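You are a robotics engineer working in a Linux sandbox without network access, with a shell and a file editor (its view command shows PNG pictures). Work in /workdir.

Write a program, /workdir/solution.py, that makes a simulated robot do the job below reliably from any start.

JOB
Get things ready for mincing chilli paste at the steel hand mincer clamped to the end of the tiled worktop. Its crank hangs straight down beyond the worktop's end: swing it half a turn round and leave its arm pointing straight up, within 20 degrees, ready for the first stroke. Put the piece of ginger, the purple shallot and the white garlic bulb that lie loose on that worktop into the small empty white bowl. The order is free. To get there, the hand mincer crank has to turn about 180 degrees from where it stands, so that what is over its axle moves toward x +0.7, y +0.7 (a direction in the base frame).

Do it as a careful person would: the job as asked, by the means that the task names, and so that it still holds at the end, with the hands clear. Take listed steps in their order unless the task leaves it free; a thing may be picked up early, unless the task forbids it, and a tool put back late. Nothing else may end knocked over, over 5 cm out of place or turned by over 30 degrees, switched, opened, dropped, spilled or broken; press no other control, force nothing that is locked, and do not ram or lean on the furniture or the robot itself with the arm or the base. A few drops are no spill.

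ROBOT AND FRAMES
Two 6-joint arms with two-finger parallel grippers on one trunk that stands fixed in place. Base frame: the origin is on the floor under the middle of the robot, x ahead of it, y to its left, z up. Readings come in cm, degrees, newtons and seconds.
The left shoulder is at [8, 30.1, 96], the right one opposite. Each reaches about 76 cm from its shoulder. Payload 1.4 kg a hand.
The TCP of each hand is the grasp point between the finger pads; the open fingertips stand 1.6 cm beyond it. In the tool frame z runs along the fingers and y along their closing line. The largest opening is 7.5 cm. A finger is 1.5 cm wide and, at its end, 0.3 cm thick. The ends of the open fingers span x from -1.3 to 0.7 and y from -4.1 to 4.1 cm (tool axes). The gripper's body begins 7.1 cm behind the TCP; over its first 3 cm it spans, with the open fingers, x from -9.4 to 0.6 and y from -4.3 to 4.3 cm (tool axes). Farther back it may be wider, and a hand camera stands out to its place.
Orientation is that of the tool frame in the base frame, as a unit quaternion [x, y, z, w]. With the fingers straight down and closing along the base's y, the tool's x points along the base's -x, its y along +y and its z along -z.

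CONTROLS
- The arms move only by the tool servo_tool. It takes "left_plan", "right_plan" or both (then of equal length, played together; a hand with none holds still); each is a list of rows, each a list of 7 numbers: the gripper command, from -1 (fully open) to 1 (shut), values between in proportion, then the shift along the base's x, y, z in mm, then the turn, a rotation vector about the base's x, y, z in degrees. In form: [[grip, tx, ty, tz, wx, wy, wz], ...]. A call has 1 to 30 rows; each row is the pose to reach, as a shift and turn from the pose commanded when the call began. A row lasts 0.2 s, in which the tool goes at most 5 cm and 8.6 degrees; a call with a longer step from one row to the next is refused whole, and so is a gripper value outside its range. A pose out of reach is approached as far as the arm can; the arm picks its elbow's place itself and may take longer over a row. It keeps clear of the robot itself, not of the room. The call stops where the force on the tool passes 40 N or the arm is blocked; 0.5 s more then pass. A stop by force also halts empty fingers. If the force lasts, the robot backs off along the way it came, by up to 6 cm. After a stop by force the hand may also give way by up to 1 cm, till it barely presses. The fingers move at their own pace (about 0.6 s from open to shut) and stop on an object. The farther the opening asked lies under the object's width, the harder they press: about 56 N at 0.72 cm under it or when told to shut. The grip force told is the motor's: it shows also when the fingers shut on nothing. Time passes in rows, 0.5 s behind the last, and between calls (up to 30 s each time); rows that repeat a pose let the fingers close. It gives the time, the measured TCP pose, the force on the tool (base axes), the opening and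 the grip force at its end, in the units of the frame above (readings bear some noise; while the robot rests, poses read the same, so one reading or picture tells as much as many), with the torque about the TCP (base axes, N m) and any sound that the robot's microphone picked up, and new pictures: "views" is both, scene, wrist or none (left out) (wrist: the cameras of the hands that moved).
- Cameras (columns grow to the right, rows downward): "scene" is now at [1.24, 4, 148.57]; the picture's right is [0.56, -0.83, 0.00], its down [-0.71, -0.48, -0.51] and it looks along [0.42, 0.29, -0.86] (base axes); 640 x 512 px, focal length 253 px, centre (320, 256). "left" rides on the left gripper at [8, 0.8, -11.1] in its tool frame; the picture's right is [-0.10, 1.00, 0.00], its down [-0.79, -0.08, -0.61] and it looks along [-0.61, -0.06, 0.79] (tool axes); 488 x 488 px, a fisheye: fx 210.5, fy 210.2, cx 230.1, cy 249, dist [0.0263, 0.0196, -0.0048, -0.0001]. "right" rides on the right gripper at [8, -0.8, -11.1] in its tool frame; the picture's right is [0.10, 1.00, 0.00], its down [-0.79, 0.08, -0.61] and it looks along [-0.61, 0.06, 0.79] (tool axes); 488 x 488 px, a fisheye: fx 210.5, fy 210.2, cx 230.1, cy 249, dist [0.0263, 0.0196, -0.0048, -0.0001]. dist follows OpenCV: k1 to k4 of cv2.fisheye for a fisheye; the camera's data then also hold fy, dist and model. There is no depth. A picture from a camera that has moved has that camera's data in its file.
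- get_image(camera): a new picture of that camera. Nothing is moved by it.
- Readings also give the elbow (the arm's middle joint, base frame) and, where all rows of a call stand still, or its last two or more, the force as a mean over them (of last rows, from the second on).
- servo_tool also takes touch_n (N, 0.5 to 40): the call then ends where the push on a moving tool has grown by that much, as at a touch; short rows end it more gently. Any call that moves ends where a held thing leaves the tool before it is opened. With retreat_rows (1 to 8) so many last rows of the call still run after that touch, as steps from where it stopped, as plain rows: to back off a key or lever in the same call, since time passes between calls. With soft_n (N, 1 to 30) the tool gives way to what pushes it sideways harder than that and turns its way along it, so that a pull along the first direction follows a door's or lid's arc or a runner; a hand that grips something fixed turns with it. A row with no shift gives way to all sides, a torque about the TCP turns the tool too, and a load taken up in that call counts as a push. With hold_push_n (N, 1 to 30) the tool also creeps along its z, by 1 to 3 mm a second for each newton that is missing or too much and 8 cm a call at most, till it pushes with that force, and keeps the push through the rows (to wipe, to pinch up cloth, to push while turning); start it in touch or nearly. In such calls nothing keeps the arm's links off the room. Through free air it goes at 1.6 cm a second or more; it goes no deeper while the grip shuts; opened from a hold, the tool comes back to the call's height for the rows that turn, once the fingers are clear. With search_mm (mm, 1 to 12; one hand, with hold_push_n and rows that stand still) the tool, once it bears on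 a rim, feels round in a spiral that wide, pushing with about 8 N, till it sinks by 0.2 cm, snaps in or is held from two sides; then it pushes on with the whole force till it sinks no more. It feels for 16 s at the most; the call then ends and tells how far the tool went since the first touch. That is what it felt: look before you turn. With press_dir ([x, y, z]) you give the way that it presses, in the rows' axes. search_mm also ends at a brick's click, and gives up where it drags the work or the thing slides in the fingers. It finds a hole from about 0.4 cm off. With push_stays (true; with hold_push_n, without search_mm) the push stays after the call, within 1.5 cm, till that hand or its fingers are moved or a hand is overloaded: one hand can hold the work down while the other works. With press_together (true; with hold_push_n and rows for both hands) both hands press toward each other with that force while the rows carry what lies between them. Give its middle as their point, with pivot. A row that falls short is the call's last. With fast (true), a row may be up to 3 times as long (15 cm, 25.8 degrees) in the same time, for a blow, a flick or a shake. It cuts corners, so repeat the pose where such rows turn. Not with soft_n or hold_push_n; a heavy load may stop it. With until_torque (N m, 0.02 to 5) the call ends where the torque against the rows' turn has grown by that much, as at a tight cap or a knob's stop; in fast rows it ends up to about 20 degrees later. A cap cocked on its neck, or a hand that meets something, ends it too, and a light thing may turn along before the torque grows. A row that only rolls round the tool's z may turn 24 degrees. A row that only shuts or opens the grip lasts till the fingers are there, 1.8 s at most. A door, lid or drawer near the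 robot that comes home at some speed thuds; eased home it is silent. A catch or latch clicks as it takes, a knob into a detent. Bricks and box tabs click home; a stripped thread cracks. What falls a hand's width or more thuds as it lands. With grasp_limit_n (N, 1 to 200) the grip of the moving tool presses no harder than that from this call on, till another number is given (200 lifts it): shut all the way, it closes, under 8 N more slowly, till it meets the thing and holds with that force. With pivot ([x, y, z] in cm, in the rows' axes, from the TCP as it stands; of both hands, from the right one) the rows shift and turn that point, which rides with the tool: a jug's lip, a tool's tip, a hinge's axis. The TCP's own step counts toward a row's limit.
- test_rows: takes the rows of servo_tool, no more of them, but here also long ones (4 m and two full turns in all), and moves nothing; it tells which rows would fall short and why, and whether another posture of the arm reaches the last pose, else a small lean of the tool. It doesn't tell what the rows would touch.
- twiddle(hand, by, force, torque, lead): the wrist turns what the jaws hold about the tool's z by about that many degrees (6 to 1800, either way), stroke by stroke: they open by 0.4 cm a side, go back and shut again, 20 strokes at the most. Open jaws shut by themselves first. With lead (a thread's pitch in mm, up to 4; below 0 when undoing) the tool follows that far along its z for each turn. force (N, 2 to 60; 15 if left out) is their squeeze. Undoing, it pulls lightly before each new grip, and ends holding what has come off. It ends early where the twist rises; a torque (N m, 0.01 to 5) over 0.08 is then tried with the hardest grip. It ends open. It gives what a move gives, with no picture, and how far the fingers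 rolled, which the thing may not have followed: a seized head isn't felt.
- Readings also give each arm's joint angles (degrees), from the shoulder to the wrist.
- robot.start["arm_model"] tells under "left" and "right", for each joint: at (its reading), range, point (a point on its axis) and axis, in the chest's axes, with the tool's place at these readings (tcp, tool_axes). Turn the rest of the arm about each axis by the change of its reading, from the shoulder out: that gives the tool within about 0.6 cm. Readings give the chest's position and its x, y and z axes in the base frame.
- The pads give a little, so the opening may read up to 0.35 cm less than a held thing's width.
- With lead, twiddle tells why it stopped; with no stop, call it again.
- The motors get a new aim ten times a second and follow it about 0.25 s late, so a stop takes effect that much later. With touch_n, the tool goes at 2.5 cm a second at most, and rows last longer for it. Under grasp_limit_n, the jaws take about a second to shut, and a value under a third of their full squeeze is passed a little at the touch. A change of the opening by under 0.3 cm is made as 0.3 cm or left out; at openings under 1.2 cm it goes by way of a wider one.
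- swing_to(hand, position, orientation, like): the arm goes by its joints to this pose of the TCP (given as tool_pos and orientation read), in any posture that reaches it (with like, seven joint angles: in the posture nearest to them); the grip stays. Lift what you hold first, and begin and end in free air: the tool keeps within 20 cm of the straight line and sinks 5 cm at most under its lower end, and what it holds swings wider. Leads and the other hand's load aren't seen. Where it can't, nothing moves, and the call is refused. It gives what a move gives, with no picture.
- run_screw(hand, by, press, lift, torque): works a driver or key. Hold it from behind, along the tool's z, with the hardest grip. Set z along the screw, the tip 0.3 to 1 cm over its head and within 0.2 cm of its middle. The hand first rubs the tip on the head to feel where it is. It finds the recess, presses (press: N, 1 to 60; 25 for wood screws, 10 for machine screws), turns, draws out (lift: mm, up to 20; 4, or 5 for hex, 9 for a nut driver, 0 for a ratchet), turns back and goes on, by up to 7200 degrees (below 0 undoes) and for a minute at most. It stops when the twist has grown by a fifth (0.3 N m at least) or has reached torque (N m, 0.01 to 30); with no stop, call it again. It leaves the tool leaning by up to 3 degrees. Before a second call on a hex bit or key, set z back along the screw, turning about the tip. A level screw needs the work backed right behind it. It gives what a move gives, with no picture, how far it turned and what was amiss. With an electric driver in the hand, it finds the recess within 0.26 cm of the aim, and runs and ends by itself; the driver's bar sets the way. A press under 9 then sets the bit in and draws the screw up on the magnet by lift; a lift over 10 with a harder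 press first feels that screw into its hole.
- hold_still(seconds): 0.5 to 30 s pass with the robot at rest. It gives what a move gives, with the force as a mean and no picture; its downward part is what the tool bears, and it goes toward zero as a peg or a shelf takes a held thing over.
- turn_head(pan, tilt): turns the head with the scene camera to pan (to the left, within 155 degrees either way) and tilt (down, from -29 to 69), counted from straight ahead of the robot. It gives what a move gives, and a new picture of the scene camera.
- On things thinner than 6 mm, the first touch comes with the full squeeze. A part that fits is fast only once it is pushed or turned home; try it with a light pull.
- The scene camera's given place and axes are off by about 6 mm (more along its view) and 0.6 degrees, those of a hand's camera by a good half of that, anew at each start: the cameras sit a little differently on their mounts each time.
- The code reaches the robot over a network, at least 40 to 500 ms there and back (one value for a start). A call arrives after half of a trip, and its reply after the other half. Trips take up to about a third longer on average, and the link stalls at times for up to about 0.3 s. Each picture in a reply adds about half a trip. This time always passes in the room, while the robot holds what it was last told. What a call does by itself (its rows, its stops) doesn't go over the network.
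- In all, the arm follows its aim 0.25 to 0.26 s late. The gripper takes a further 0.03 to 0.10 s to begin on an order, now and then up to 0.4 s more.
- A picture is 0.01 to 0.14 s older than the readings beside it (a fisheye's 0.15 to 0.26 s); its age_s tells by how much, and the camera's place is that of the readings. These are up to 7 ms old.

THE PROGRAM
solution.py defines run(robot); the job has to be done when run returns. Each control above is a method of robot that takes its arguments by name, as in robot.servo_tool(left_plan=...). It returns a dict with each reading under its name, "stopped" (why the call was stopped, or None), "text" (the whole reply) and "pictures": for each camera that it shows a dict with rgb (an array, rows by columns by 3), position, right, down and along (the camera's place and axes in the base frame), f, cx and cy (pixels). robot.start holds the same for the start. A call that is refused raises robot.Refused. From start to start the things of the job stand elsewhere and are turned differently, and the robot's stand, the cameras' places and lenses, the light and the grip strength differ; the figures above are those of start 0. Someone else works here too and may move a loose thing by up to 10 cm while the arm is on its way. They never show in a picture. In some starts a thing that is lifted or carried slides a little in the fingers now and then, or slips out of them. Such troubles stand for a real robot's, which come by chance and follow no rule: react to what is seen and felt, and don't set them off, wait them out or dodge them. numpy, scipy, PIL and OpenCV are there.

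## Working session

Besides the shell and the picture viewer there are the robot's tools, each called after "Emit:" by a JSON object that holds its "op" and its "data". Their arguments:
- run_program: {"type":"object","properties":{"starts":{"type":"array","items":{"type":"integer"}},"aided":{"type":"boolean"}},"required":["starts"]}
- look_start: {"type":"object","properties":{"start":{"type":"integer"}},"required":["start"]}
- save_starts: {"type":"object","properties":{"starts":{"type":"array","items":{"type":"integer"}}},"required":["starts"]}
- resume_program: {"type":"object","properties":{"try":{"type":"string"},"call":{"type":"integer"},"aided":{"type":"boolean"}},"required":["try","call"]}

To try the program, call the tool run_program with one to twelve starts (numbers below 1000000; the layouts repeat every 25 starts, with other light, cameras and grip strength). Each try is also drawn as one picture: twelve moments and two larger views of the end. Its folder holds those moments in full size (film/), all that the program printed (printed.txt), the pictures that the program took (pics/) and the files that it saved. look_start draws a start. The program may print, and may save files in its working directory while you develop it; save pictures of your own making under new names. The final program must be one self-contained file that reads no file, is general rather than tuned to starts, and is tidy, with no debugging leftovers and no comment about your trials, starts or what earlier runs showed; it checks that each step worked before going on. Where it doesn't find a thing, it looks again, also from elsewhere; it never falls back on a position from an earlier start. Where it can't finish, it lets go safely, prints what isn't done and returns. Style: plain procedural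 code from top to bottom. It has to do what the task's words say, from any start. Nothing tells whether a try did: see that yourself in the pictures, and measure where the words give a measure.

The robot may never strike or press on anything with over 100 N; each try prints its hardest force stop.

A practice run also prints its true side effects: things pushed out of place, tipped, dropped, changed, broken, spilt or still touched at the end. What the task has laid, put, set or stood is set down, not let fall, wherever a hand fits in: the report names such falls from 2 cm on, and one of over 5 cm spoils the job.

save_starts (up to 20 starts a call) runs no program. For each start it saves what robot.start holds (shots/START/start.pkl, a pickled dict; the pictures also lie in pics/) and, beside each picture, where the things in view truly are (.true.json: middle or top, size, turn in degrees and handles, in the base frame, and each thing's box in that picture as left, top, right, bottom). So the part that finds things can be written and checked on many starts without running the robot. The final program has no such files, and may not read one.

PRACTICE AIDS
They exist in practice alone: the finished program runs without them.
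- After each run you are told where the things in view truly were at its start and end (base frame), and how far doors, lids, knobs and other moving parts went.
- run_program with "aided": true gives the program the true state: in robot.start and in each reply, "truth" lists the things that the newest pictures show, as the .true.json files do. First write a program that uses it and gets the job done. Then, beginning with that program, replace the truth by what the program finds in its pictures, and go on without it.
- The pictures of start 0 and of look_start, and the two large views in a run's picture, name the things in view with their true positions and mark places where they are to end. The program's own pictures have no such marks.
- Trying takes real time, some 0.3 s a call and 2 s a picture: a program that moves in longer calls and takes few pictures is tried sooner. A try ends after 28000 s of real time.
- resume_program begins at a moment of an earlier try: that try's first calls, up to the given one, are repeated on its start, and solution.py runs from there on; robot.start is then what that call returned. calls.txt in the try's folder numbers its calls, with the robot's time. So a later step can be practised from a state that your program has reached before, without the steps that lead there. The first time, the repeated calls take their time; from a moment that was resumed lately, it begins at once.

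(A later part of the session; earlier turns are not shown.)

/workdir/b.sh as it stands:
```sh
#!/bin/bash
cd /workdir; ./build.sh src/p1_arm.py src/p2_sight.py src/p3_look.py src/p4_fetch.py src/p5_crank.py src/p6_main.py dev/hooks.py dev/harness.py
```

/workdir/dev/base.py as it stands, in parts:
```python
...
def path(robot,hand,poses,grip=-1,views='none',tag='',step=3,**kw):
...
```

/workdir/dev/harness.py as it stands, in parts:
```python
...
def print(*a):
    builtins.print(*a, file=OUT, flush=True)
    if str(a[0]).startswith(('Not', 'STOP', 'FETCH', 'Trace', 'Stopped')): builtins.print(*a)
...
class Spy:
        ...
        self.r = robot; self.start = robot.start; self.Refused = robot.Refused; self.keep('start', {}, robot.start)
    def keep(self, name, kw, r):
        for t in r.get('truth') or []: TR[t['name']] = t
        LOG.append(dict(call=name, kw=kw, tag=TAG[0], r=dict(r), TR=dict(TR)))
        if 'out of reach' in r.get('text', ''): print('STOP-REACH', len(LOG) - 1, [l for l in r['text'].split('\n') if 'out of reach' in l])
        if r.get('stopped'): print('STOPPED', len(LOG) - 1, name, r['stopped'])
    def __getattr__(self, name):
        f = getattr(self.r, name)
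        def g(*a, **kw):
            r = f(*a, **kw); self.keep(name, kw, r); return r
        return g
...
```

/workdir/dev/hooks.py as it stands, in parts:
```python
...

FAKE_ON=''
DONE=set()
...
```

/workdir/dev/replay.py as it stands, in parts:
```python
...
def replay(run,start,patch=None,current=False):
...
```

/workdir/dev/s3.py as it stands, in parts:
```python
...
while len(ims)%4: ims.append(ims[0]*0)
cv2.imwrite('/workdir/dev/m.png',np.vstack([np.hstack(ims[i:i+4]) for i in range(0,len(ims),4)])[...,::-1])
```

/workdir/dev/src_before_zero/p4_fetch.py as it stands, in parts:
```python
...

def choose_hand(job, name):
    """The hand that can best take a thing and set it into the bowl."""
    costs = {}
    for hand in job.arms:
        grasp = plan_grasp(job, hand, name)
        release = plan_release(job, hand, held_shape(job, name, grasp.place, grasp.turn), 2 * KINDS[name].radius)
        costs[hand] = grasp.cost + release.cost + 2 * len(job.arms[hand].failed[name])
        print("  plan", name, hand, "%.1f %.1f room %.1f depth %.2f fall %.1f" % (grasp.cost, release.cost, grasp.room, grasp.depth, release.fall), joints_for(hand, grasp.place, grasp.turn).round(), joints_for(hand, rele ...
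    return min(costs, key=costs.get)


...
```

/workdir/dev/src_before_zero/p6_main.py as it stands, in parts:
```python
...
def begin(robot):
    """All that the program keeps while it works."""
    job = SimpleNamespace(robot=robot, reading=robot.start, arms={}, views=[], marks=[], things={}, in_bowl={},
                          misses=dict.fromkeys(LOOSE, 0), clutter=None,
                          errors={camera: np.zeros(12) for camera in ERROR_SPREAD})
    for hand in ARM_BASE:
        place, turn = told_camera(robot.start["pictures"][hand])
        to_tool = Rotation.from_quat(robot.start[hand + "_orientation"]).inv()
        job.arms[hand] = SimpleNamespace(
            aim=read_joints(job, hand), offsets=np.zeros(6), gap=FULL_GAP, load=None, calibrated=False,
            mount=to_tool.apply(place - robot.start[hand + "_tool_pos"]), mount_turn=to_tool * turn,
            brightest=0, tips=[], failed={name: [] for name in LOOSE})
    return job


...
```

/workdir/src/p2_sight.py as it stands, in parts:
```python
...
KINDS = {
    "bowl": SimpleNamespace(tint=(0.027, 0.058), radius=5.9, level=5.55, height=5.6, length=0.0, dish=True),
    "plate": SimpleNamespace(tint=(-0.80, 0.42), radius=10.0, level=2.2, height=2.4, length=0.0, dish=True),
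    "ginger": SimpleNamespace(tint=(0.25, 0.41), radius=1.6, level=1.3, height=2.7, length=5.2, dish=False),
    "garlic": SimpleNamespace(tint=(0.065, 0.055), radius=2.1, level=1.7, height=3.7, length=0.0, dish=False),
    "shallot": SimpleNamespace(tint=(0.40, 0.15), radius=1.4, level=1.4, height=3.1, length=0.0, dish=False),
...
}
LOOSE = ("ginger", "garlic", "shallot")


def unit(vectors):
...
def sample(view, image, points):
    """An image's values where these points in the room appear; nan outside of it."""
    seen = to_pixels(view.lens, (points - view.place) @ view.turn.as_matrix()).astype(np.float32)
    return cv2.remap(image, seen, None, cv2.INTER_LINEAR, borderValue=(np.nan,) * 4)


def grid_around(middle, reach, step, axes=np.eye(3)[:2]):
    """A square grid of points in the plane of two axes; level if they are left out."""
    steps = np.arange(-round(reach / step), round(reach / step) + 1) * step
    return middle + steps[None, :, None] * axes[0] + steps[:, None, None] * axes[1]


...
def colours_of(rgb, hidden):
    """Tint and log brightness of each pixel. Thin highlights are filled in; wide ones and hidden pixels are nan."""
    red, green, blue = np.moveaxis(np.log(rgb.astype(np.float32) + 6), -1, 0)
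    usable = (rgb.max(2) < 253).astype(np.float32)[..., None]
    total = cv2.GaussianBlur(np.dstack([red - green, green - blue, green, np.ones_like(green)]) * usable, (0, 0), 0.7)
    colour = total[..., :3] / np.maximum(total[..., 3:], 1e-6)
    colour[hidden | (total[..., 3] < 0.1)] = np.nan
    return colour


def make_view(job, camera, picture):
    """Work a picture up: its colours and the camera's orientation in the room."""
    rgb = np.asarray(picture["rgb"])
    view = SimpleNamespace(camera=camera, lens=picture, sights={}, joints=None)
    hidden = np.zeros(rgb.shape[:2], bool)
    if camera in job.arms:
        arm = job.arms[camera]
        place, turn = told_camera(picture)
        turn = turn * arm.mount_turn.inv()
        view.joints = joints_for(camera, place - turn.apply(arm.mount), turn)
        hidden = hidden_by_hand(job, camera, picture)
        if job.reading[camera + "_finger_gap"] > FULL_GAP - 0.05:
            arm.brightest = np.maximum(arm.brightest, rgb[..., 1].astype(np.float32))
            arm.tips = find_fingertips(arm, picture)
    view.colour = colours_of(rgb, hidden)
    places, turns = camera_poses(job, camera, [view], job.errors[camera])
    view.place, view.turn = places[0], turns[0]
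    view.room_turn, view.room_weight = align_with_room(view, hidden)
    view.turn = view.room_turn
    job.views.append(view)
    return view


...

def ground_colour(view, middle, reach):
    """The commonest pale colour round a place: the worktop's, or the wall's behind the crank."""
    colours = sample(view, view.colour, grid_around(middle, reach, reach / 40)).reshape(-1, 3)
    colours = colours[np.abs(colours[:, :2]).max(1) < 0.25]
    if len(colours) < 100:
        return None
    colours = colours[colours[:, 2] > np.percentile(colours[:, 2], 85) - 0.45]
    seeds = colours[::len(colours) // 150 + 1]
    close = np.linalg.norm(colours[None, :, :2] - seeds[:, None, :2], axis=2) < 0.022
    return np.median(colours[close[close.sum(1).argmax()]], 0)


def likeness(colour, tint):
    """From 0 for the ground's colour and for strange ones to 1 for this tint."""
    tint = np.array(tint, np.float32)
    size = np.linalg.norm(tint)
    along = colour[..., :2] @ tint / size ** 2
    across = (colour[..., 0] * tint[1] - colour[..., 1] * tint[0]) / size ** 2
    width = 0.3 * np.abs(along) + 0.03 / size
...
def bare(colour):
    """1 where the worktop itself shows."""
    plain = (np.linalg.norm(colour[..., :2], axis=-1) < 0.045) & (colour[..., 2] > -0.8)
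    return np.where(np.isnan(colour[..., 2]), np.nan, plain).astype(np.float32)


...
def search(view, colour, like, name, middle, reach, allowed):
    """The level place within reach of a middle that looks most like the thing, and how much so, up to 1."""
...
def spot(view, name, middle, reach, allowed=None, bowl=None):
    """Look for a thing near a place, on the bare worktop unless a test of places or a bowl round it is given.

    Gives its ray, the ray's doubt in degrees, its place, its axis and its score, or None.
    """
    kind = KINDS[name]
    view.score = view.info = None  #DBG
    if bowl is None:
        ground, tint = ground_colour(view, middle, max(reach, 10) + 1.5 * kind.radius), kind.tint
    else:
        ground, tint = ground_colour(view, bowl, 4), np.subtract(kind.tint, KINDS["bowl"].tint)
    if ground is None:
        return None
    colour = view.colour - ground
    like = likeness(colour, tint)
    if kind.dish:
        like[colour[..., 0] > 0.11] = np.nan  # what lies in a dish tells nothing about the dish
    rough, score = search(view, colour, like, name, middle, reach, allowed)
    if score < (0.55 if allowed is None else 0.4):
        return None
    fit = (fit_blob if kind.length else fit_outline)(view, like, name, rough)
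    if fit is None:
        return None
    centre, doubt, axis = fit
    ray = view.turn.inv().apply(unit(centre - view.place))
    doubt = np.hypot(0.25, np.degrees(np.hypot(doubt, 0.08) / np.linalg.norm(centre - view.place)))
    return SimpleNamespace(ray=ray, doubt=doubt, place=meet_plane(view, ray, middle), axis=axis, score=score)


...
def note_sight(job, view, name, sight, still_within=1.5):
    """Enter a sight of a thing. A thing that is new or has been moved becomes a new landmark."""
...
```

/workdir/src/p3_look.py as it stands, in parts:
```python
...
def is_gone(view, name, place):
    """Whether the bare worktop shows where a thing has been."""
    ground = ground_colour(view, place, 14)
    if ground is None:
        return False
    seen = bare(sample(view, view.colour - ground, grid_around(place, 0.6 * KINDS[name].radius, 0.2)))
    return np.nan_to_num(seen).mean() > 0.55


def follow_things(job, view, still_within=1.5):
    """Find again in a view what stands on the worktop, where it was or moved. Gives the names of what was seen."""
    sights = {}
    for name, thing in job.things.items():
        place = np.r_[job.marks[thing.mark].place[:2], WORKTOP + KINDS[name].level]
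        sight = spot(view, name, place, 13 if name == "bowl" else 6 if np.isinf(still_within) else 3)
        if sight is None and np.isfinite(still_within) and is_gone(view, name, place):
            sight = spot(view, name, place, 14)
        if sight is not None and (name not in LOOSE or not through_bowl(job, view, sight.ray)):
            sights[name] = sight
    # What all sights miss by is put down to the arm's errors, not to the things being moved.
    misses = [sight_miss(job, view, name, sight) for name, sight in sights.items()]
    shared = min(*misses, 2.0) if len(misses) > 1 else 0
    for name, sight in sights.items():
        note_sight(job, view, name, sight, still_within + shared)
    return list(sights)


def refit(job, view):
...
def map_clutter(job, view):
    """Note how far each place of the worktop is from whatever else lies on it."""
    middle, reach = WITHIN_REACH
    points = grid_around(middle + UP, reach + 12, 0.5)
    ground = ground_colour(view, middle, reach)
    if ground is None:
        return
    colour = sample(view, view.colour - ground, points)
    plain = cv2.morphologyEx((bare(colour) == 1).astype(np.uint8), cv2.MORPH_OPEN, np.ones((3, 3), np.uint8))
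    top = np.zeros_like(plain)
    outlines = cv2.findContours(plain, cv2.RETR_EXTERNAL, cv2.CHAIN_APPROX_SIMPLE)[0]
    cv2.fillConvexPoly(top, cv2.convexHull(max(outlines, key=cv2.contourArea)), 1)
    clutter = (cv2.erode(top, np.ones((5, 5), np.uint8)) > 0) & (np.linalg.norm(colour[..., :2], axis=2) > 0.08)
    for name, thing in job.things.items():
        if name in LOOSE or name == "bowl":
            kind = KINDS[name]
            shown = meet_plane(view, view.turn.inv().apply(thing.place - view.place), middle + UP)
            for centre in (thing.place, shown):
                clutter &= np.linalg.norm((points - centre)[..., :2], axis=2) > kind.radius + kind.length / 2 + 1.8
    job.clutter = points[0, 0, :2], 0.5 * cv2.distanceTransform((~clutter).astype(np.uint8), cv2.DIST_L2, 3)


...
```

```bash
cd /workdir; cat > dev/expo3.py <<'EOF'
import glob,os,re,numpy as np,cv2
from PIL import Image
rows={}
for d in sorted(glob.glob('shots/*/pics'))+sorted(glob.glob('runs/*/pics')):
    m=re.search(r'shots/(\d+)/',d) or re.search(r'start(\d+)/',d)
    if not m: continue
    s=int(m.group(1))
    if s in rows: continue
    r={}
    for c in ('scene','left','right'):
        f=f'{d}/000_{c}.png'
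        if not os.path.exists(f): r=None;break
        a=np.asarray(Image.open(f).convert('RGB')).astype(np.float32)
        k=np.ones(a.shape[:2],bool)
        if c!='scene':
            yy,xx=np.mgrid[:a.shape[0],:a.shape[1]];k=np.hypot(xx-230,yy-249)<225
        g=a.mean(2);mx=a.max(2)
        hp=g-cv2.GaussianBlur(g,(0,0),1.0);mid=cv2.GaussianBlur(g,(0,0),1.0)-cv2.GaussianBlur(g,(0,0),3)
        u=k&(mx<250)&(g>60)
        L=np.log(a+6)
        r[c]=[(mx[k]>=253).mean()*100,g[k].mean(),np.median(np.abs(hp[u]))/0.6745,np.percentile(np.abs(hp[k]),99)/np.percentile(np.abs(mid[k]),99),np.median((L[...,0]-L[...,1])[u]),np.median((L[...,1]-L[...,2])[u])]
    if r: rows[s]=r
print(len(rows))
S=np.array(list(rows))
for c in ('scene','left','right'):
    A=np.array([rows[s][c] for s in S])
    print(c)
    for i,n in enumerate(['sat','mean','noise','sharp','rg','gb']):
        o=np.argsort(A[:,i])
        print('  %-6s'%n,'low',' '.join('%d:%.3g'%(S[k],A[k,i]) for k in o[:3]),'| med %.3g |'%np.median(A[:,i]),'high',' '.join('%d:%.3g'%(S[k],A[k,i]) for k in o[::-1][:5]))
EOF
python3 dev/expo3.py
```

```text
230
scene
  sat    low 10:0 3003:0 3019:0 | med 0.115 | high 27:12.3 3074:10.4 28:8.76 3061:7.65 3093:7.44
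  mean   low 3050:82.6 3040:92.1 38:93.5 | med 115 | high 27:156 28:145 3067:139 3074:138 57:137
  noise  low 3083:0.989 3064:1.02 14:1.03 | med 1.81 | high 28:3.14 3113:3.08 3032:2.91 3020:2.89 3119:2.88
  sharp  low 37:0.733 3050:0.738 3027:0.741 | med 1.12 | high 3048:1.63 3112:1.61 3100:1.6 3051:1.6 3069:1.59
  rg     low 3038:-0.151 3032:-0.112 1421:-0.0904 | med -0.0104 | high 320:0.0982 3069:0.0614 2623:0.0602 3113:0.0559 3110:0.0412
  gb     low 3038:-0.0388 1421:-0.0277 3032:-0.0269 | med 0.041 | high 3039:0.104 3069:0.091 320:0.0907 2009:0.083 3079:0.0829
left
  sat    low 10:0 2:0 22:0 | med 0.117 | high 825:13 3113:6.41 3033:4.48 56:3.35 60:3.14
  mean   low 3008:74.1 3093:74.6 3021:77.8 | med 96.3 | high 825:141 3113:123 43:121 60:119 56:116
  noise  low 3025:1.03 6:1.05 3093:1.06 | med 1.74 | high 37:3.06 3040:3.03 3007:2.99 3089:2.97 3017:2.89
  sharp  low 3071:0.377 3068:0.387 2008:0.395 | med 0.615 | high 3040:0.991 54:0.984 65:0.979 3003:0.975 3046:0.974
  rg     low 3113:-0.0964 3027:-0.0948 3096:-0.0876 | med -0.0144 | high 59:0.081 2000:0.0447 3018:0.0442 19:0.0397 3094:0.0392
  gb     low 7:-0.0282 3096:-0.0171 3057:0 | med 0.0517 | high 59:0.127 37:0.113 3087:0.101 3012:0.0972 23:0.0965
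right
  sat    low 21:0 18:0 3006:0 | med 0.202 | high 2006:32.6 2:5.29 3086:4.88 208:4.55 3090:4.51
  mean   low 106:78.1 3096:79.9 3119:81.2 | med 106 | high 2006:171 3090:130 3086:129 2:128 3002:128
  noise  low 3038:1.42 2:1.48 3094:1.48 | med 2.21 | high 31:3.56 3015:3.56 613:3.45 3081:3.4 3100:3.36
  sharp  low 3010:0.377 3038:0.385 3026:0.386 | med 0.623 | high 3012:0.991 3096:0.976 3007:0.968 208:0.966 3053:0.963
  rg     low 3043:-0.0773 3060:-0.0658 2007:-0.0656 | med -0.0163 | high 3051:0.0741 3104:0.0575 3017:0.0509 61229:0.0482 8:0.0417
  gb     low 320:0.0187 3043:0.0202 3027:0.0247 | med 0.069 | high 39:0.13 3104:0.124 3041:0.124 3051:0.123 3116:0.115
```

```bash
cd /workdir; cat dev/replay.py; echo ------; cat dev/ev.py; echo -----; cat dev/summ.py; cat build.sh
```

```text
"""Replays a logged run through the run's (or the current) code. usage: replay(run,start,patch,current)"""
import pickle,os,sys,numpy as np
class End(BaseException): pass
class Fake:
    Refused=type('Refused',(Exception,),{})
    def __init__(s,L): s.L=L;s.i=0;s.start=L[0]['r']
    def __getattr__(s,name):
        def g(**kw):
            if name=='swing_to' and s.L[s.i+1]['call']!=name: return s.L[s.i]['r']
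            s.i+=1
            if s.i>=len(s.L) or s.L[s.i]['call']!=name: print('replay ends at',s.i,name);raise End
            return s.L[s.i]['r']
        return g
def replay(run,start,patch=None,current=False):
    d='/workdir/runs/%s_start%d/'%(run,start);L=pickle.load(open(d+'log.pkl','rb'))
    os.makedirs('/tmp/rp',exist_ok=True);os.chdir('/tmp/rp')
    G={'__name__':'sol'};exec(open('/workdir/solution.py' if current else d+'solution.py').read(),G)
    F=Fake(L);G['FAKE']=F
    if patch: patch(G)
    try: G['_run'](G['Spy'](F))
    except End: pass
    return G
------
import sys,glob,pickle,collections
from multiprocessing import Pool
exec(open('../src/p1_arm.py').read()+open('../src/p2_sight.py').read())
cv2.setNumThreads(1)
TN={'bowl':'sauce bowl','plate':'plastic dish','grip':'hand mincer crank'}
import os
FILL=float(os.environ.get('FILL',0.1))
def mkview(v):
    rgb=v['lens']['rgb'];hidden=np.unpackbits(v['nan'])[:rgb[...,0].size].reshape(rgb.shape[:2])>0
    c=colours_of(rgb,hidden)
    if FILL>1:
        red,green,blue=np.moveaxis(np.log(rgb.astype(np.float32)+6),-1,0)
        c=cv2.GaussianBlur(np.dstack([red-green,green-blue,green]),(0,0),0.7);c[hidden|(cv2.dilate(rgb.max(2),np.ones((2,2),np.uint8))>252)]=np.nan
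    return SimpleNamespace(camera=v['camera'],lens=v['lens'],colour=c)
def one(f):
    V,rec=pickle.load(open(f,'rb'));out=[];W={}
    for n,r in enumerate(rec):
        if r['name'] not in NAMES: continue
        v=V[r['v']]
        if r['v'] not in W: W={r['v']:mkview(v)}
        w=W[r['v']];w.place,w.turn=r['place'],r['turn'];name=r['name']
        sg=spot(w,name,r['middle'],r['reach'],None if r['mode']=='free' else lambda p:1,np.r_[r['middle'][:2],79.45] if r['mode']=='in' else None)
        t=v['TR'].get(TN.get(name,name));miss=np.nan
        if sg is not None and t:
            T=np.array(t['handles'][0] if name=='grip' else t['centre'])
            if KINDS[name].dish: T[2]=WORKTOP+KINDS[name].level
            miss=np.linalg.norm(np.cross(T-w.place,w.turn.apply(sg.ray)))
        out.append(dict(f=f,n=n,i=v['i'],name=name,mode=r['mode'],cam='scene' if w.camera=='scene' else 'hand',reach=r['reach'],ok=sg is not None,miss=miss,score=w.score,info=w.info))
    return out
NAMES=sys.argv[1].split(',')
if __name__=='__main__':
    with Pool(2) as P: O=sum(P.map(one,sorted(glob.glob('/tmp/sp/*.pkl'))),[])
    pickle.dump(O,open('/tmp/O.pkl','wb'));G=collections.defaultdict(list)
    for o in O: G[o['name'],o['mode'],o['cam']].append(o)
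    for k in sorted(G):
        g=[o['score'] for o in G[k] if o['ok'] and o['miss']<2.8];b=[o for o in G[k] if o['ok'] and not o['miss']<2.8];m=[o['score'] or 0 for o in G[k] if not o['ok']]
        print(*k,'good',len(g),np.percentile(g,[0,5,25,50]).round(2) if g else '','none',len(m),'(>.6: %d)'%sum(x>.6 for x in m),'BAD',[(o['f'][8:-4],o['i'],round(float(o['score']),2),round(float(o['miss']),1)) for o in b][:7],len(b))
-----
"""summ.py run [starts]: events and end state from the truth in the logs"""
import sys,glob,pickle,re,numpy as np
np.set_printoptions(suppress=True,linewidth=200,precision=1)
run=sys.argv[1]
for d in sorted(glob.glob('/workdir/runs/%s_start*'%run),key=lambda d:int(d.split('start')[1])):
    s=int(d.split('start')[1])
    if sys.argv[2:] and str(s) not in sys.argv[2:]: continue
    L=pickle.load(open(d+'/log.pkl','rb'));ev=[];last={};heldsince={}
    shut=False
    for i,e in enumerate(L):
        if e['kw'].get('grasp_limit_n',0)>10: shut=True
        for t in e['r'].get('truth') or []:
            n=t['name']
            if n not in('ginger','garlic','shallot','sauce bowl'): continue
            c=np.array(t['centre'])
            if n in last and np.linalg.norm((c-last[n])[:2])>1.5 and c[2]<76.9 and last[n][2]<76.9 and (n=='sauce bowl' or np.linalg.norm((c-last['sauce bowl'])[:2])>5): ev.append('%s moved %s@%d'%(n,(c-last[n])[:2],i))
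            last[n]=c
    T=L[-1]['TR'];B=np.array(T['sauce bowl']['centre']);txt=open(d+'/dbg.txt').read()
    B0=[e['TR']['sauce bowl'] for e in L if 'sauce bowl' in e['TR']][0]
    fin=' '.join('%s r%.1f z%.1f'%(n[:2],np.linalg.norm((T[n]['centre']-B)[:2]),T[n]['centre'][2]-73.9) for n in('ginger','garlic','shallot'))
    down=[float(x.split()[-1]) for x in re.findall(r'down \w+ from bowl \[([^\]]*)\]',txt)]
    print(s,fin,'down',down,'bowl %.1f %d'%(np.linalg.norm(B-B0['centre']),(T['sauce bowl']['yaw']-B0['yaw']+180)%360-180),'crank',re.findall(r'^crank (\S+) seen (\S+) true (\S+)',txt,re.M),'fails',txt.count('FETCH'),'caught',txt.count('CAUGHT'),'unseen',len(re.findall(r'bowl \w+ .* None$',txt,re.M)),*ev)
#!/bin/bash
# usage: build.sh files...   (concatenates into solution.py)
cd /workdir; cat "$@" > solution.py; python3 -m py_compile solution.py && wc -l solution.py
```

```bash
cd /workdir; ls /tmp/sp | wc -l; nproc; cp -r src dev/src_before_wash; cd dev; python3 - <<'EOF'
s=open('ev.py').read()
a=s.index('FILL=');b=s.index('def one')
s=s[:a]+'''GAIN=float(os.environ.get('GAIN',1))
def mkview(v):
    rgb=v['lens']['rgb'];hidden=np.unpackbits(v['nan'])[:rgb[...,0].size].reshape(rgb.shape[:2])>0
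    if GAIN!=1: rgb=np.clip(rgb*(GAIN*172/max(np.percentile(rgb[...,1][~hidden],70),120) if GAIN>1 else GAIN),0,255).round().astype(np.uint8)
    c=colours_of(rgb,hidden)
    return SimpleNamespace(camera=v['camera'],lens=v['lens'],colour=c,washed=np.isnan(c[...,2])&~hidden)
'''+s[b:]
s=s.replace("exec(open('../src/p1_arm.py').read()+open('../src/p2_sight.py').read())","import os;SRC=os.environ.get('SRC','../src');exec(open(SRC+'/p1_arm.py').read()+open(SRC+'/p2_sight.py').read())").replace("[:7],len(b))","[:3],len(b))")
open('ev.py','w').write(s)
EOF
time python3 ev.py grip,ginger,shallot; GAIN=1.7 python3 ev.py grip,ginger,shallot
```

```text
28
2
ginger free hand good 235 [0.67 0.79 0.83 0.86] none 37 (>.6: 28) BAD [('022_21', 13, 0.86, 2.9)] 1
ginger free scene good 37 [0.61 0.75 0.84 0.85] none 27 (>.6: 0) BAD [] 0
ginger in hand good 83 [0.53 0.68 0.76 0.81] none 2 (>.6: 1) BAD [] 0
ginger in scene good 28 [0.62 0.64 0.73 0.77] none 37 (>.6: 0) BAD [] 0
grip grip hand good 81 [0.58 0.6  0.63 0.65] none 10 (>.6: 9) BAD [] 0
grip grip scene good 52 [0.55 0.57 0.58 0.6 ] none 5 (>.6: 0) BAD [('022_21', 105, 0.71, 4.0)] 1
shallot free hand good 584 [0.63 0.87 0.95 0.96] none 119 (>.6: 2) BAD [('022_23', 13, 0.96, 2.8)] 1
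shallot free scene good 67 [0.67 0.76 0.8  0.85] none 1 (>.6: 1) BAD [] 0
shallot in hand good 25 [0.47 0.71 0.83 0.88] none 4 (>.6: 2) BAD [] 0
shallot in scene good 15 [0.76 0.78 0.82 0.85] none 50 (>.6: 1) BAD [] 0
ginger free hand good 66 [0.56 0.65 0.76 0.79] none 206 (>.6: 167) BAD [('022_21', 13, 0.63, 2.9)] 1
ginger free scene good 0  none 64 (>.6: 1) BAD [] 0
ginger in hand good 46 [0.56 0.69 0.75 0.8 ] none 39 (>.6: 38) BAD [] 0
ginger in scene good 0  none 65 (>.6: 25) BAD [] 0
grip grip hand good 25 [0.56 0.57 0.6  0.65] none 66 (>.6: 25) BAD [] 0
grip grip scene good 14 [0.55 0.6  0.65 0.65] none 43 (>.6: 11) BAD [('022_21', 105, 0.76, 4.0)] 1
shallot free hand good 374 [0.61 0.72 0.9  0.96] none 330 (>.6: 84) BAD [] 0
shallot free scene good 0  none 68 (>.6: 0) BAD [] 0
shallot in hand good 27 [0.45 0.79 0.85 0.9 ] none 2 (>.6: 0) BAD [] 0
shallot in scene good 15 [0.73 0.77 0.84 0.85] none 50 (>.6: 1) BAD [] 0
real	0m43.552s
user	1m16.941s
sys	0m1.076s
```

```bash
cd /workdir; python3 - <<'EOF'
p='src/p2_sight.py';s=open(p).read()
s=s.replace('''LOOSE = ("ginger", "garlic", "shallot")
''','''LOOSE = ("ginger", "garlic", "shallot")
PALE = ("bowl", "garlic")  # these are lost in glare, the others show through it
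''')
s=s.replace('''    """Tint and log brightness of each pixel. Thin highlights are filled in; wide ones and hidden pixels are nan."""
    red, green, blue = np.moveaxis(np.log(rgb.astype(np.float32) + 6), -1, 0)
    usable = (rgb.max(2) < 253).astype(np.float32)[..., None]
''','''    """Tint and log brightness of each pixel. Thin highlights are filled in; wide glare and hidden pixels are nan."""
    red, green, blue = np.moveaxis(np.log(rgb.astype(np.float32) + 6), -1, 0)
    usable = ((rgb.max(2) < 253) | (rgb.min(2) < 200)).astype(np.float32)[..., None]
''')
s=s.replace('''    view.colour = colours_of(rgb, hidden)
''','''    view.colour = colours_of(rgb, hidden)
    view.washed = np.isnan(view.colour[..., 2]) & ~hidden
''')
s=s.replace('''    if ground is None:
        return None
    colour = view.colour - ground
    like = likeness(colour, tint)
''','''    if ground is None and name in PALE:
        return None
    colour = view.colour - (WHITE if ground is None else ground)
    if name not in PALE:
        colour[view.washed] = 0
    like = likeness(colour, tint)
''')
s=s.replace('''def ground_colour(''','''WHITE = np.array([0, 0, np.log(261)], np.float32)


def ground_colour(''')
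open(p,'w').write(s)
EOF
cd dev; python3 ev.py grip,ginger,shallot; GAIN=1.7 python3 ev.py grip,ginger,shallot
```

```text
ginger free hand good 235 [0.67 0.79 0.83 0.86] none 37 (>.6: 28) BAD [('022_21', 13, 0.86, 2.9)] 1
ginger free scene good 37 [0.61 0.75 0.84 0.85] none 27 (>.6: 0) BAD [] 0
ginger in hand good 83 [0.53 0.68 0.76 0.81] none 2 (>.6: 1) BAD [] 0
ginger in scene good 28 [0.62 0.64 0.73 0.77] none 37 (>.6: 0) BAD [] 0
grip grip hand good 81 [0.58 0.6  0.63 0.65] none 10 (>.6: 9) BAD [] 0
grip grip scene good 52 [0.55 0.57 0.58 0.6 ] none 5 (>.6: 0) BAD [('022_21', 105, 0.71, 4.0)] 1
shallot free hand good 584 [0.63 0.88 0.95 0.96] none 119 (>.6: 2) BAD [('022_23', 13, 0.96, 2.8)] 1
shallot free scene good 67 [0.67 0.76 0.8  0.85] none 1 (>.6: 1) BAD [] 0
shallot in hand good 25 [0.47 0.71 0.83 0.88] none 4 (>.6: 2) BAD [] 0
shallot in scene good 15 [0.76 0.78 0.82 0.85] none 50 (>.6: 1) BAD [] 0
ginger free hand good 237 [0.65 0.8  0.84 0.87] none 35 (>.6: 24) BAD [('022_21', 13, 0.86, 2.9)] 1
ginger free scene good 58 [0.56 0.57 0.63 0.71] none 6 (>.6: 0) BAD [] 0
ginger in hand good 83 [0.54 0.69 0.77 0.83] none 2 (>.6: 1) BAD [] 0
ginger in scene good 28 [0.52 0.53 0.63 0.72] none 37 (>.6: 0) BAD [] 0
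grip grip hand good 81 [0.56 0.6  0.63 0.65] none 10 (>.6: 9) BAD [] 0
grip grip scene good 52 [0.51 0.53 0.56 0.59] none 5 (>.6: 0) BAD [('022_21', 105, 0.69, 4.0)] 1
shallot free hand good 575 [0.55 0.72 0.85 0.91] none 129 (>.6: 3) BAD [] 0
shallot free scene good 59 [0.56 0.58 0.6  0.63] none 9 (>.6: 0) BAD [] 0
shallot in hand good 26 [0.45 0.7  0.82 0.88] none 3 (>.6: 1) BAD [] 0
shallot in scene good 15 [0.69 0.71 0.76 0.8 ] none 50 (>.6: 1) BAD [] 0
```

```bash
cd /workdir; python3 - <<'EOF'
p='src/p2_sight.py';s=open(p).read()
s=s.replace('''WHITE = np.array([0, 0, np.log(261)], np.float32)


def ground_colour(view, middle, reach):
    """The commonest pale colour round a place: the worktop's, or the wall's behind the crank."""''','''def ground_colour(view, middle, reach):
    """The commonest pale colour round a place: the worktop's, or the wall's behind the crank. White in full glare."""''')
s=s.replace('''    if len(colours) < 100:
        return None
''','''    if len(colours) < 100:
        return np.array([0, 0, np.log(255)], np.float32)
''')
s=s.replace('''    return np.median(colours[close[close.sum(1).argmax()]], 0)
''','''    return np.median(colours[close[close.sum(1).argmax()]], 0)


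def against_ground(view, middle, reach):
    """A view's colours against that of the ground round a place. Glare counts as ground."""
    colour = view.colour - ground_colour(view, middle, reach)
    colour[view.washed] = 0
    return colour
''')
s=s.replace('''        ground, tint = ground_colour(view, middle, max(reach, 10) + 1.5 * kind.radius), kind.tint
    else:
        ground, tint = ground_colour(view, bowl, 4), np.subtract(kind.tint, KINDS["bowl"].tint)
    if ground is None and name in PALE:
        return None
    colour = view.colour - (WHITE if ground is None else ground)
    if name not in PALE:
        colour[view.washed] = 0
    like = likeness(colour, tint)
''','''        colour, tint = against_ground(view, middle, max(reach, 10) + 1.5 * kind.radius), kind.tint
    else:
        colour, tint = against_ground(view, bowl, 4), np.subtract(kind.tint, KINDS["bowl"].tint)
    like = likeness(colour, tint)
    if name in PALE:
        like[view.washed] = np.nan
''')
open(p,'w').write(s)
p='src/p3_look.py';s=open(p).read()
s=s.replace('''    ground = ground_colour(view, place, 14)
    if ground is None:
        return False
    seen = bare(sample(view, view.colour - ground, grid_around(place, 0.6 * KINDS[name].radius, 0.2)))
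    return np.nan_to_num(seen).mean() > 0.55
''','''    colour = view.colour - ground_colour(view, place, 14)
    return np.nan_to_num(bare(sample(view, colour, grid_around(place, 0.6 * KINDS[name].radius, 0.2)))).mean() > 0.55
''')
s=s.replace('''    ground = ground_colour(view, middle, reach)
    if ground is None:
        return
    colour = sample(view, view.colour - ground, points)
    plain = cv2.morphologyEx((bare(colour) == 1).astype(np.uint8), cv2.MORPH_OPEN, np.ones((3, 3), np.uint8))
''','''    colour = sample(view, against_ground(view, middle, reach), points)
    plain = cv2.morphologyEx((bare(colour) == 1).astype(np.uint8), cv2.MORPH_OPEN, np.ones((3, 3), np.uint8))
    if not plain.any():
        return
''')
s=s.replace('''        note_sight(job, view, name, sight, still_within + shared)
    return list(sights)
''','''        note_sight(job, view, name, sight, still_within + shared)
    job.arms[view.camera].has_seen.update(sights)
    return list(sights)
''')
open(p,'w').write(s)
p='src/p4_fetch.py';s=open(p).read()
s=s.replace('''    """The hand that can best take a thing and set it into the bowl."""
    costs = {}
    for hand in job.arms:''','''    """The hand that can best see a thing, take it and set it into the bowl."""
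    costs = {}
    for hand, arm in job.arms.items():''')
s=s.replace('''        costs[hand] = grasp.cost + release.cost + 2 * len(job.arms[hand].failed[name])
''','''        costs[hand] = grasp.cost + release.cost + 2 * len(arm.failed[name])
        costs[hand] += 4 * (name not in arm.has_seen) + 15 * ("bowl" not in arm.has_seen)
        print("  has seen", hand, sorted(arm.has_seen))  #DBG
''')
open(p,'w').write(s)
p='src/p6_main.py';s=open(p).read()
s=s.replace("brightest=0, tips=[], failed=","brightest=0, tips=[], has_seen=set(), failed=")
open(p,'w').write(s)
EOF
grep -n "follow_things" src/*.py; ./b.sh; cat > dev/w1.py <<'EOF'
import sys,re;sys.path.insert(0,'/workdir/dev')
from replay import *
import glob
from multiprocessing import Pool
def one(d):
    run,s=re.search(r'(\d+)_start(\d+)',d).groups();out=[]
    def patch(G):
        def ch(job,name):
            out.append({h:sorted({'bowl','ginger','garlic','shallot'}-a.has_seen) for h,a in job.arms.items()});raise End
        G['choose_hand']=ch;G['print']=lambda *a:None
    replay(run,int(s),patch,True);return s,out
if __name__=='__main__':
    with Pool(2) as P:
        for r in P.map(one,sorted(glob.glob('/workdir/runs/036_*/'))+sorted(glob.glob('/workdir/runs/03[01]_*/'))): print(r)
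EOF
time python3 dev/w1.py; cd dev; python3 ev.py bowl,garlic; SRC=src_before_wash python3 ev.py bowl,garlic;  GAIN=1.7 python3 ev.py bowl,garlic
```

```text
src/p3_look.py:67:def follow_things(job, view, still_within=1.5):
src/p3_look.py:97:    seen = follow_things(job, view)
src/p3_look.py:162:            follow_things(job, view, still_within)
src/p6_main.py:47:            follow_things(job, view)
1519 solution.py
('2000', [{'left': [], 'right': []}])
('2001', [{'left': [], 'right': []}])
('2002', [{'left': [], 'right': []}])
('2003', [{'left': [], 'right': []}])
('2004', [{'left': [], 'right': []}])
('2005', [{'left': [], 'right': []}])
('2006', [{'left': [], 'right': ['bowl']}])
('2007', [{'left': [], 'right': []}])
('2008', [{'left': [], 'right': []}])
('2009', [{'left': [], 'right': []}])
('2010', [{'left': [], 'right': []}])
('2011', [{'left': [], 'right': []}])
('50', [{'left': [], 'right': []}])
('53', [{'left': [], 'right': []}])
('54', [{'left': [], 'right': []}])
('55', [{'left': [], 'right': []}])
('56', [{'left': [], 'right': []}])
('58', [{'left': [], 'right': []}])
('59', [{'left': [], 'right': []}])
('60', [{'left': [], 'right': []}])
('53', [{'left': [], 'right': []}])
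('58', [{'left': [], 'right': []}])
('61', [{'left': [], 'right': []}])
('62', [{'left': [], 'right': []}])
('63', [{'left': [], 'right': []}])
('64', [{'left': [], 'right': []}])
('65', [{'left': [], 'right': []}])
('66', [{'left': [], 'right': []}])
bowl free hand good 532 [0.55 0.65 0.73 0.8 ] none 259 (>.6: 29) BAD [] 0
bowl free scene good 95 [0.69 0.73 0.76 0.8 ] none 0 (>.6: 0) BAD [] 0
garlic free hand good 457 [0.68 0.8  0.92 0.94] none 68 (>.6: 12) BAD [('022_23', 13, 0.9, 2.8)] 1
garlic free scene good 50 [0.65 0.71 0.9  0.94] none 4 (>.6: 2) BAD [('020_10', 146, 0.71, 7.5), ('020_10', 161, 0.7, 7.6), ('020_10', 176, 0.69, 7.6)] 7
garlic in hand good 54 [0.44 0.48 0.65 0.73] none 1 (>.6: 0) BAD [('022_21', 69, 0.74, 2.9), ('022_21', 100, 0.7, 3.0)] 2
garlic in scene good 17 [0.41 0.56 0.73 0.79] none 46 (>.6: 1) BAD [] 0
bowl free hand good 532 [0.55 0.65 0.73 0.8 ] none 259 (>.6: 29) BAD [] 0
bowl free scene good 95 [0.69 0.73 0.76 0.8 ] none 0 (>.6: 0) BAD [] 0
garlic free hand good 457 [0.68 0.8  0.92 0.94] none 68 (>.6: 12) BAD [('022_23', 13, 0.9, 2.8)] 1
garlic free scene good 50 [0.65 0.71 0.9  0.94] none 4 (>.6: 2) BAD [('020_10', 146, 0.71, 7.5), ('020_10', 161, 0.7, 7.6), ('020_10', 176, 0.69, 7.6)] 7
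garlic in hand good 54 [0.44 0.48 0.65 0.73] none 1 (>.6: 0) BAD [('022_21', 69, 0.74, 2.9), ('022_21', 100, 0.7, 3.0)] 2
garlic in scene good 17 [0.41 0.56 0.73 0.79] none 46 (>.6: 1) BAD [] 0
bowl free hand good 1 [0.81 0.81 0.81 0.81] none 790 (>.6: 157) BAD [] 0
bowl free scene good 0  none 95 (>.6: 0) BAD [] 0
garlic free hand good 149 [0.61 0.67 0.78 0.87] none 376 (>.6: 97) BAD [('022_23', 13, 0.82, 2.9)] 1
garlic free scene good 1 [0.66 0.66 0.66 0.66] none 59 (>.6: 0) BAD [('022_21', 3, 0.65, 26.8)] 1
garlic in hand good 40 [0.44 0.49 0.58 0.69] none 15 (>.6: 2) BAD [('022_21', 69, 0.84, 3.4), ('022_21', 100, 0.77, 3.1)] 2
garlic in scene good 3 [0.55 0.56 0.59 0.63] none 60 (>.6: 2) BAD [] 0
real	1m22.673s
user	2m26.006s
sys	0m1.335s
```

```bash
cd /workdir; python3 - <<'EOF'
p='src/p4_fetch.py';s=open(p).read()
s=s.replace('''        costs[hand] = grasp.cost + release.cost + 2 * len(arm.failed[name])
        costs[hand] += 4 * (name not in arm.has_seen) + 15 * ("bowl" not in arm.has_seen)
''','''        costs[hand] = grasp.cost + release.cost + 2 * len(arm.failed[name]) + 15 * len({name, "bowl"} - arm.has_seen)
''')
open(p,'w').write(s)
p='dev/harness.py';s=open(p).read()
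s=s.replace('''    def keep(self, name, kw, r):
''','''    def keep(self, name, kw, r):
        if 'w' in FAKE_ON:
            if not hasattr(Spy, 'gain'):
                k = int(abs(sum(r['left_tool_pos']) * 100 + 0.5)) % 5
                Spy.gain = [dict(left=1.65), dict(scene=1.6), dict(left=1.4, scene=1.3, right=1.3), dict(left=1.65, right=0.6, scene=0.6), dict(scene=1.6, left=0.6, right=0.6)][k]
                print('STOP-FAKE gain', Spy.gain)
            for c, p in (r.get('pictures') or {}).items():
                if not p.get('gained'): p['rgb'] = np.clip(np.asarray(p['rgb']) * float(Spy.gain.get(c, 1)), 0, 255).round().astype(np.uint8); p['gained'] = True
''')
open(p,'w').write(s)
EOF
sed -i "s/^FAKE_ON=''/FAKE_ON='w'/; s/PROBE=1/PROBE=0/" dev/hooks.py; ./b.sh
```

```text
1525 solution.py
```

Emit:
{"op": "run_program", "data": {"starts": [2012,2013,2014,2015,2016,2017,2018,2019], "aided": true}}

```text
start 2012: the program ran to its end; ended at 306 s after 188 calls; force stops 0; side effects: none; picture: runs/043_start2012/film.png
truly, at the start (base frame, cm): hand mincer crank middle [69.0, 49.8, 79.6], turned to 0.0 degrees (shut 0.0, open 360.0); ginger middle [56.3, 13.6, 75.2], turned 91.0 degrees; sauce bowl middle [66.5, 1.1, 76.7], turned -123.0 degrees; shallot middle [47.3, 7.2, 75.4], turned 137.0 degrees; garlic middle [56.9, -6.6, 75.8], turned -155.0 degrees; chilli middle [63.8, 24.9, 74.5], turned 165.0 degrees; chilli middle [64.2, 30.3, 74.4], turned 6.0 degrees
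truly, at the end (base frame, cm): hand mincer crank middle [69.0, 49.8, 97.3], turned to 179.7 degrees (shut 0.0, open 360.0); ginger middle [67.9, 0.3, 76.7], turned 63.0 degrees; sauce bowl middle [66.4, 1.1, 76.7], turned -125.0 degrees; shallot middle [63.4, 0.8, 76.9], turned 32.0 degrees; garlic middle [65.6, 3.3, 77.4], turned -100.0 degrees; chilli middle [64.2, 30.3, 74.4], turned 6.0 degrees; chilli middle [63.8, 24.9, 74.5], turned 165.0 degrees
truly, parts that move: hand mincer crank turns from 0 (shut) to 360 (open) degrees: 0 at the start, 0 to 179.7 on the way, 179.7 at the end; dry goods cupboard left door turns from 0 (shut) to 105 (open) degrees: 0 at the start, 0 to 0 on the way, 0 at the end
STOP-FAKE gain {'scene': 1.6, 'left': 0.6, 'right': 0.6}
STOPPED 168 servo_tool stopped in row 2 (left hand): the arm was blocked (hand on something outside); the commanded pose is now the measured one

start 2013: the program ran to its end; ended at 154 s after 94 calls; force stops 0; side effects: none; picture: runs/043_start2013/film.png
truly, at the start (base frame, cm): hand mincer crank middle [61.9, 49.8, 79.6], turned to 0.0 degrees (shut 0.0, open 360.0); ginger middle [51.8, 16.3, 75.2], turned -166.0 degrees; sauce bowl middle [63.1, -4.7, 76.7], turned 173.0 degrees; shallot middle [46.1, 8.4, 75.4], turned 34.0 degrees; garlic middle [48.1, -1.3, 75.8], turned 46.0 degrees; chilli middle [57.1, 30.3, 74.4], turned 6.0 degrees; chilli middle [56.8, 24.9, 74.5], turned 165.0 degrees; chilli middle [62.0, 34.5, 74.5], turned -109.0 degrees
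truly, at the end (base frame, cm): hand mincer crank middle [61.9, 49.7, 97.3], turned to 179.4 degrees (shut 0.0, open 360.0); ginger middle [51.8, 16.3, 75.2], turned -166.0 degrees; sauce bowl middle [63.1, -4.7, 76.7], turned 173.0 degrees; shallot middle [46.1, 8.4, 75.4], turned 34.0 degrees; garlic middle [48.1, -1.3, 75.8], turned 46.0 degrees; chilli middle [57.1, 30.3, 74.4], turned 6.0 degrees; chilli middle [56.8, 24.9, 74.5], turned 165.0 degrees; chilli middle [62.0, 34.5, 74.5], turned -109.0 degrees; chilli middle [66.7, 23.7, 75.2], turned -150.0 degrees
truly, parts that move: hand mincer crank turns from 0 (shut) to 360 (open) degrees: 0 at the start, 0 to 179.4 on the way, 179.4 at the end
STOP-FAKE gain {'left': 1.4, 'scene': 1.3, 'right': 1.3}
Not done: the ginger is not seen in the bowl.
Not done: the garlic is not seen in the bowl.
Not done: the shallot is not seen in the bowl.

start 2014: the program ran to its end; ended at 281 s after 183 calls; force stops 0; side effects: none; picture: runs/043_start2014/film.png
truly, at the start (base frame, cm): hand mincer crank middle [69.0, 49.8, 79.6], turned to 0.0 degrees (shut 0.0, open 360.0); ginger middle [49.1, 5.4, 75.2], turned -140.0 degrees; sauce bowl middle [67.7, 0.2, 76.7], turned 123.0 degrees; shallot middle [61.6, 11.8, 75.4], turned 80.0 degrees; garlic middle [58.2, -7.4, 75.8], turned -87.0 degrees; chilli middle [63.8, 24.9, 74.5], turned 165.0 degrees; chilli middle [64.2, 30.3, 74.4], turned 6.0 degrees; chilli middle [69.1, 34.5, 74.5], turned -109.0 degrees
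truly, at the end (base frame, cm): hand mincer crank middle [69.0, 49.8, 97.3], turned to 180.0 degrees (shut 0.0, open 360.0); ginger middle [68.6, -0.6, 76.7], turned -117.0 degrees; sauce bowl middle [67.7, 0.2, 76.7], turned 123.0 degrees; shallot middle [65.0, -1.5, 77.2], turned 48.0 degrees; garlic middle [65.6, 1.7, 77.3], turned -103.0 degrees; chilli middle [64.2, 30.3, 74.4], turned 6.0 degrees; chilli middle [63.8, 24.9, 74.5], turned 165.0 degrees
truly, parts that move: hand mincer crank turns from 0 (shut) to 360 (open) degrees: 0 at the start, 0 to 180 on the way, 180 at the end; dry goods cupboard left door turns from 0 (shut) to 105 (open) degrees: 0 at the start, 0 to 0 on the way, 0 at the end
STOP-FAKE gain {'scene': 1.6}

start 2015: the program ran to its end; ended at 349 s after 182 calls; force stops 0; side effects: none; picture: runs/043_start2015/film.png
truly, at the start (base frame, cm): hand mincer crank middle [61.9, 49.8, 79.6], turned to 0.0 degrees (shut 0.0, open 360.0); ginger middle [50.7, 13.0, 75.2], turned 27.0 degrees; sauce bowl middle [58.9, -6.3, 76.7], turned 130.0 degrees; shallot middle [53.5, 5.2, 75.4], turned 31.0 degrees; garlic middle [39.6, 3.5, 75.8], turned -39.0 degrees; chilli middle [56.8, 24.9, 74.5], turned 165.0 degrees; chilli middle [57.1, 30.3, 74.4], turned 6.0 degrees; chilli middle [62.0, 34.5, 74.5], turned -109.0 degrees
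truly, at the end (base frame, cm): hand mincer crank middle [61.9, 49.7, 97.3], turned to 179.3 degrees (shut 0.0, open 360.0); ginger middle [59.6, -7.2, 76.7], turned 18.0 degrees; sauce bowl middle [59.1, -6.2, 76.7], turned 130.0 degrees; shallot middle [61.9, -4.1, 77.9], turned -97.0 degrees; garlic middle [58.6, -3.6, 77.4], turned -84.0 degrees; chilli middle [57.1, 30.3, 74.4], turned 6.0 degrees; chilli middle [56.8, 24.9, 74.5], turned 165.0 degrees; chilli middle [62.0, 34.5, 74.5], turned -109.0 degrees
truly, parts that move: hand mincer crank turns from 0 (shut) to 360 (open) degrees: 0 at the start, 0 to 179.3 on the way, 179.3 at the end
STOP-FAKE gain {'scene': 1.6, 'left': 0.6, 'right': 0.6}

start 2016: the program ran to its end; ended at 274 s after 183 calls; force stops 0; side effects: none; picture: runs/043_start2016/film.png
truly, at the start (base frame, cm): hand mincer crank middle [61.9, 49.8, 79.6], turned to 0.0 degrees (shut 0.0, open 360.0); ginger middle [54.4, 14.4, 75.2], turned 118.0 degrees; sauce bowl middle [60.0, -6.6, 76.7], turned 140.0 degrees; shallot middle [48.5, 8.5, 75.4], turned 48.0 degrees; garlic middle [54.7, 3.4, 75.8], turned -179.0 degrees; chilli middle [56.8, 24.9, 74.5], turned 165.0 degrees; chilli middle [57.1, 30.3, 74.4], turned 6.0 degrees; chilli middle [62.0, 34.5, 74.5], turned -109.0 degrees
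truly, at the end (base frame, cm): hand mincer crank middle [61.8, 49.6, 97.3], turned to 178.4 degrees (shut 0.0, open 360.0); ginger middle [62.5, -6.5, 76.9], turned 90.0 degrees; sauce bowl middle [60.3, -6.6, 76.7], turned 137.0 degrees; shallot middle [60.0, -3.5, 76.9], turned 46.0 degrees; garlic middle [59.1, -8.9, 77.4], turned -135.0 degrees; chilli middle [57.1, 30.3, 74.4], turned 6.0 degrees; chilli middle [56.8, 24.9, 74.5], turned 165.0 degrees; chilli middle [62.0, 34.5, 74.5], turned -109.0 degrees
truly, parts that move: hand mincer crank turns from 0 (shut) to 360 (open) degrees: 0 at the start, 0 to 178.4 on the way, 178.4 at the end
STOP-FAKE gain {'scene': 1.6}

start 2017: the program ran to its end; ended at 146 s after 93 calls; force stops 0; side effects: none; picture: runs/043_start2017/film.png
truly, at the start (base frame, cm): hand mincer crank middle [61.9, 56.9, 79.6], turned to 0.0 degrees (shut 0.0, open 360.0); ginger middle [47.7, 20.0, 75.2], turned -13.0 degrees; sauce bowl middle [66.8, 4.1, 76.7], turned -142.0 degrees; shallot middle [39.8, 11.4, 75.4], turned -138.0 degrees; garlic middle [45.7, 6.6, 75.8], turned -27.0 degrees; chilli middle [56.8, 32.0, 74.5], turned 165.0 degrees; chilli middle [57.1, 37.3, 74.4], turned 6.0 degrees; chilli middle [62.0, 41.5, 74.5], turned -109.0 degrees; chilli middle [66.7, 30.7, 75.2], turned -150.0 degrees; chilli middle [69.1, 29.8, 75.3], turned 40.0 degrees
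truly, at the end (base frame, cm): hand mincer crank middle [61.8, 56.7, 97.3], turned to 178.4 degrees (shut 0.0, open 360.0); ginger middle [47.7, 20.0, 75.2], turned -13.0 degrees; sauce bowl middle [66.8, 4.1, 76.7], turned -142.0 degrees; shallot middle [39.8, 11.4, 75.4], turned -138.0 degrees; garlic middle [45.7, 6.6, 75.8], turned -27.0 degrees; chilli middle [57.1, 37.3, 74.4], turned 6.0 degrees; chilli middle [56.8, 32.0, 74.5], turned 165.0 degrees; chilli middle [62.0, 41.5, 74.5], turned -109.0 degrees; chilli middle [66.7, 30.7, 75.2], turned -150.0 degrees
truly, parts that move: hand mincer crank turns from 0 (shut) to 360 (open) degrees: 0 at the start, 0 to 178.4 on the way, 178.4 at the end
STOP-FAKE gain {'left': 1.4, 'scene': 1.3, 'right': 1.3}
Not done: the ginger is not seen in the bowl.
Not done: the garlic is not seen in the bowl.
Not done: the shallot is not seen in the bowl.

start 2018: the program ran to its end; ended at 275 s after 185 calls; force stops 0; side effects: none; picture: runs/043_start2018/film.png
truly, at the start (base frame, cm): hand mincer crank middle [58.4, 53.3, 79.6], turned to 0.0 degrees (shut 0.0, open 360.0); ginger middle [44.3, 19.2, 75.2], turned -47.0 degrees; sauce bowl middle [58.3, 6.0, 76.7], turned -63.0 degrees; shallot middle [41.5, 14.5, 75.4], turned 114.0 degrees; garlic middle [47.2, -0.8, 75.8], turned 142.0 degrees; chilli middle [53.2, 28.5, 74.5], turned 165.0 degrees; chilli middle [53.6, 33.8, 74.4], turned 6.0 degrees; chilli middle [58.5, 38.0, 74.5], turned -109.0 degrees
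truly, at the end (base frame, cm): hand mincer crank middle [58.2, 53.1, 97.3], turned to 177.8 degrees (shut 0.0, open 360.0); ginger middle [59.0, 5.0, 78.4], turned 163.0 degrees; sauce bowl middle [58.3, 6.0, 76.7], turned -63.0 degrees; shallot middle [57.0, 3.7, 76.6], turned 129.0 degrees; garlic middle [58.8, 8.6, 77.3], turned 54.0 degrees; chilli middle [53.6, 33.8, 74.4], turned 6.0 degrees; chilli middle [53.2, 28.5, 74.5], turned 165.0 degrees; chilli middle [58.5, 38.0, 74.5], turned -109.0 degrees; chilli middle [63.1, 27.2, 75.2], turned -150.0 degrees; chilli middle [65.6, 26.3, 75.3], turned 40.0 degrees; plastic dish middle [65.8, 24.7, 75.0], turned -135.0 degrees; chilli middle [66.4, 23.7, 75.3], turned -131.0 degrees
truly, parts that move: hand mincer crank turns from 0 (shut) to 360 (open) degrees: 0 at the start, 0 to 177.8 on the way, 177.8 at the end
STOP-FAKE gain {'left': 1.65}
FETCH FAILED ginger

start 2019: the program ran to its end; ended at 318 s after 178 calls; force stops 0; side effects: none; picture: runs/043_start2019/film.png
truly, at the start (base frame, cm): hand mincer crank middle [61.9, 56.9, 79.6], turned to 0.0 degrees (shut 0.0, open 360.0); ginger middle [52.9, 22.3, 75.2], turned 126.0 degrees; sauce bowl middle [59.6, 5.3, 76.7], turned -135.0 degrees; shallot middle [48.9, 16.8, 75.4], turned 130.0 degrees; garlic middle [42.9, 8.6, 75.8], turned -133.0 degrees; chilli middle [56.8, 32.0, 74.5], turned 165.0 degrees; chilli middle [57.1, 37.3, 74.4], turned 6.0 degrees
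truly, at the end (base frame, cm): hand mincer crank middle [61.8, 56.7, 97.3], turned to 178.8 degrees (shut 0.0, open 360.0); ginger middle [60.5, 4.4, 76.7], turned 65.0 degrees; sauce bowl middle [59.5, 5.3, 76.7], turned -135.0 degrees; shallot middle [59.3, 8.4, 76.8], turned 125.0 degrees; garlic middle [57.1, 5.9, 77.3], turned -135.0 degrees; chilli middle [57.1, 37.3, 74.4], turned 6.0 degrees; chilli middle [56.8, 32.0, 74.5], turned 165.0 degrees; chilli middle [62.0, 41.5, 74.5], turned -109.0 degrees; chilli middle [66.7, 30.7, 75.2], turned -150.0 degrees
truly, parts that move: hand mincer crank turns from 0 (shut) to 360 (open) degrees: 0 at the start, 0 to 178.8 on the way, 178.8 at the end
STOP-FAKE gain {'scene': 1.6, 'left': 0.6, 'right': 0.6}
```

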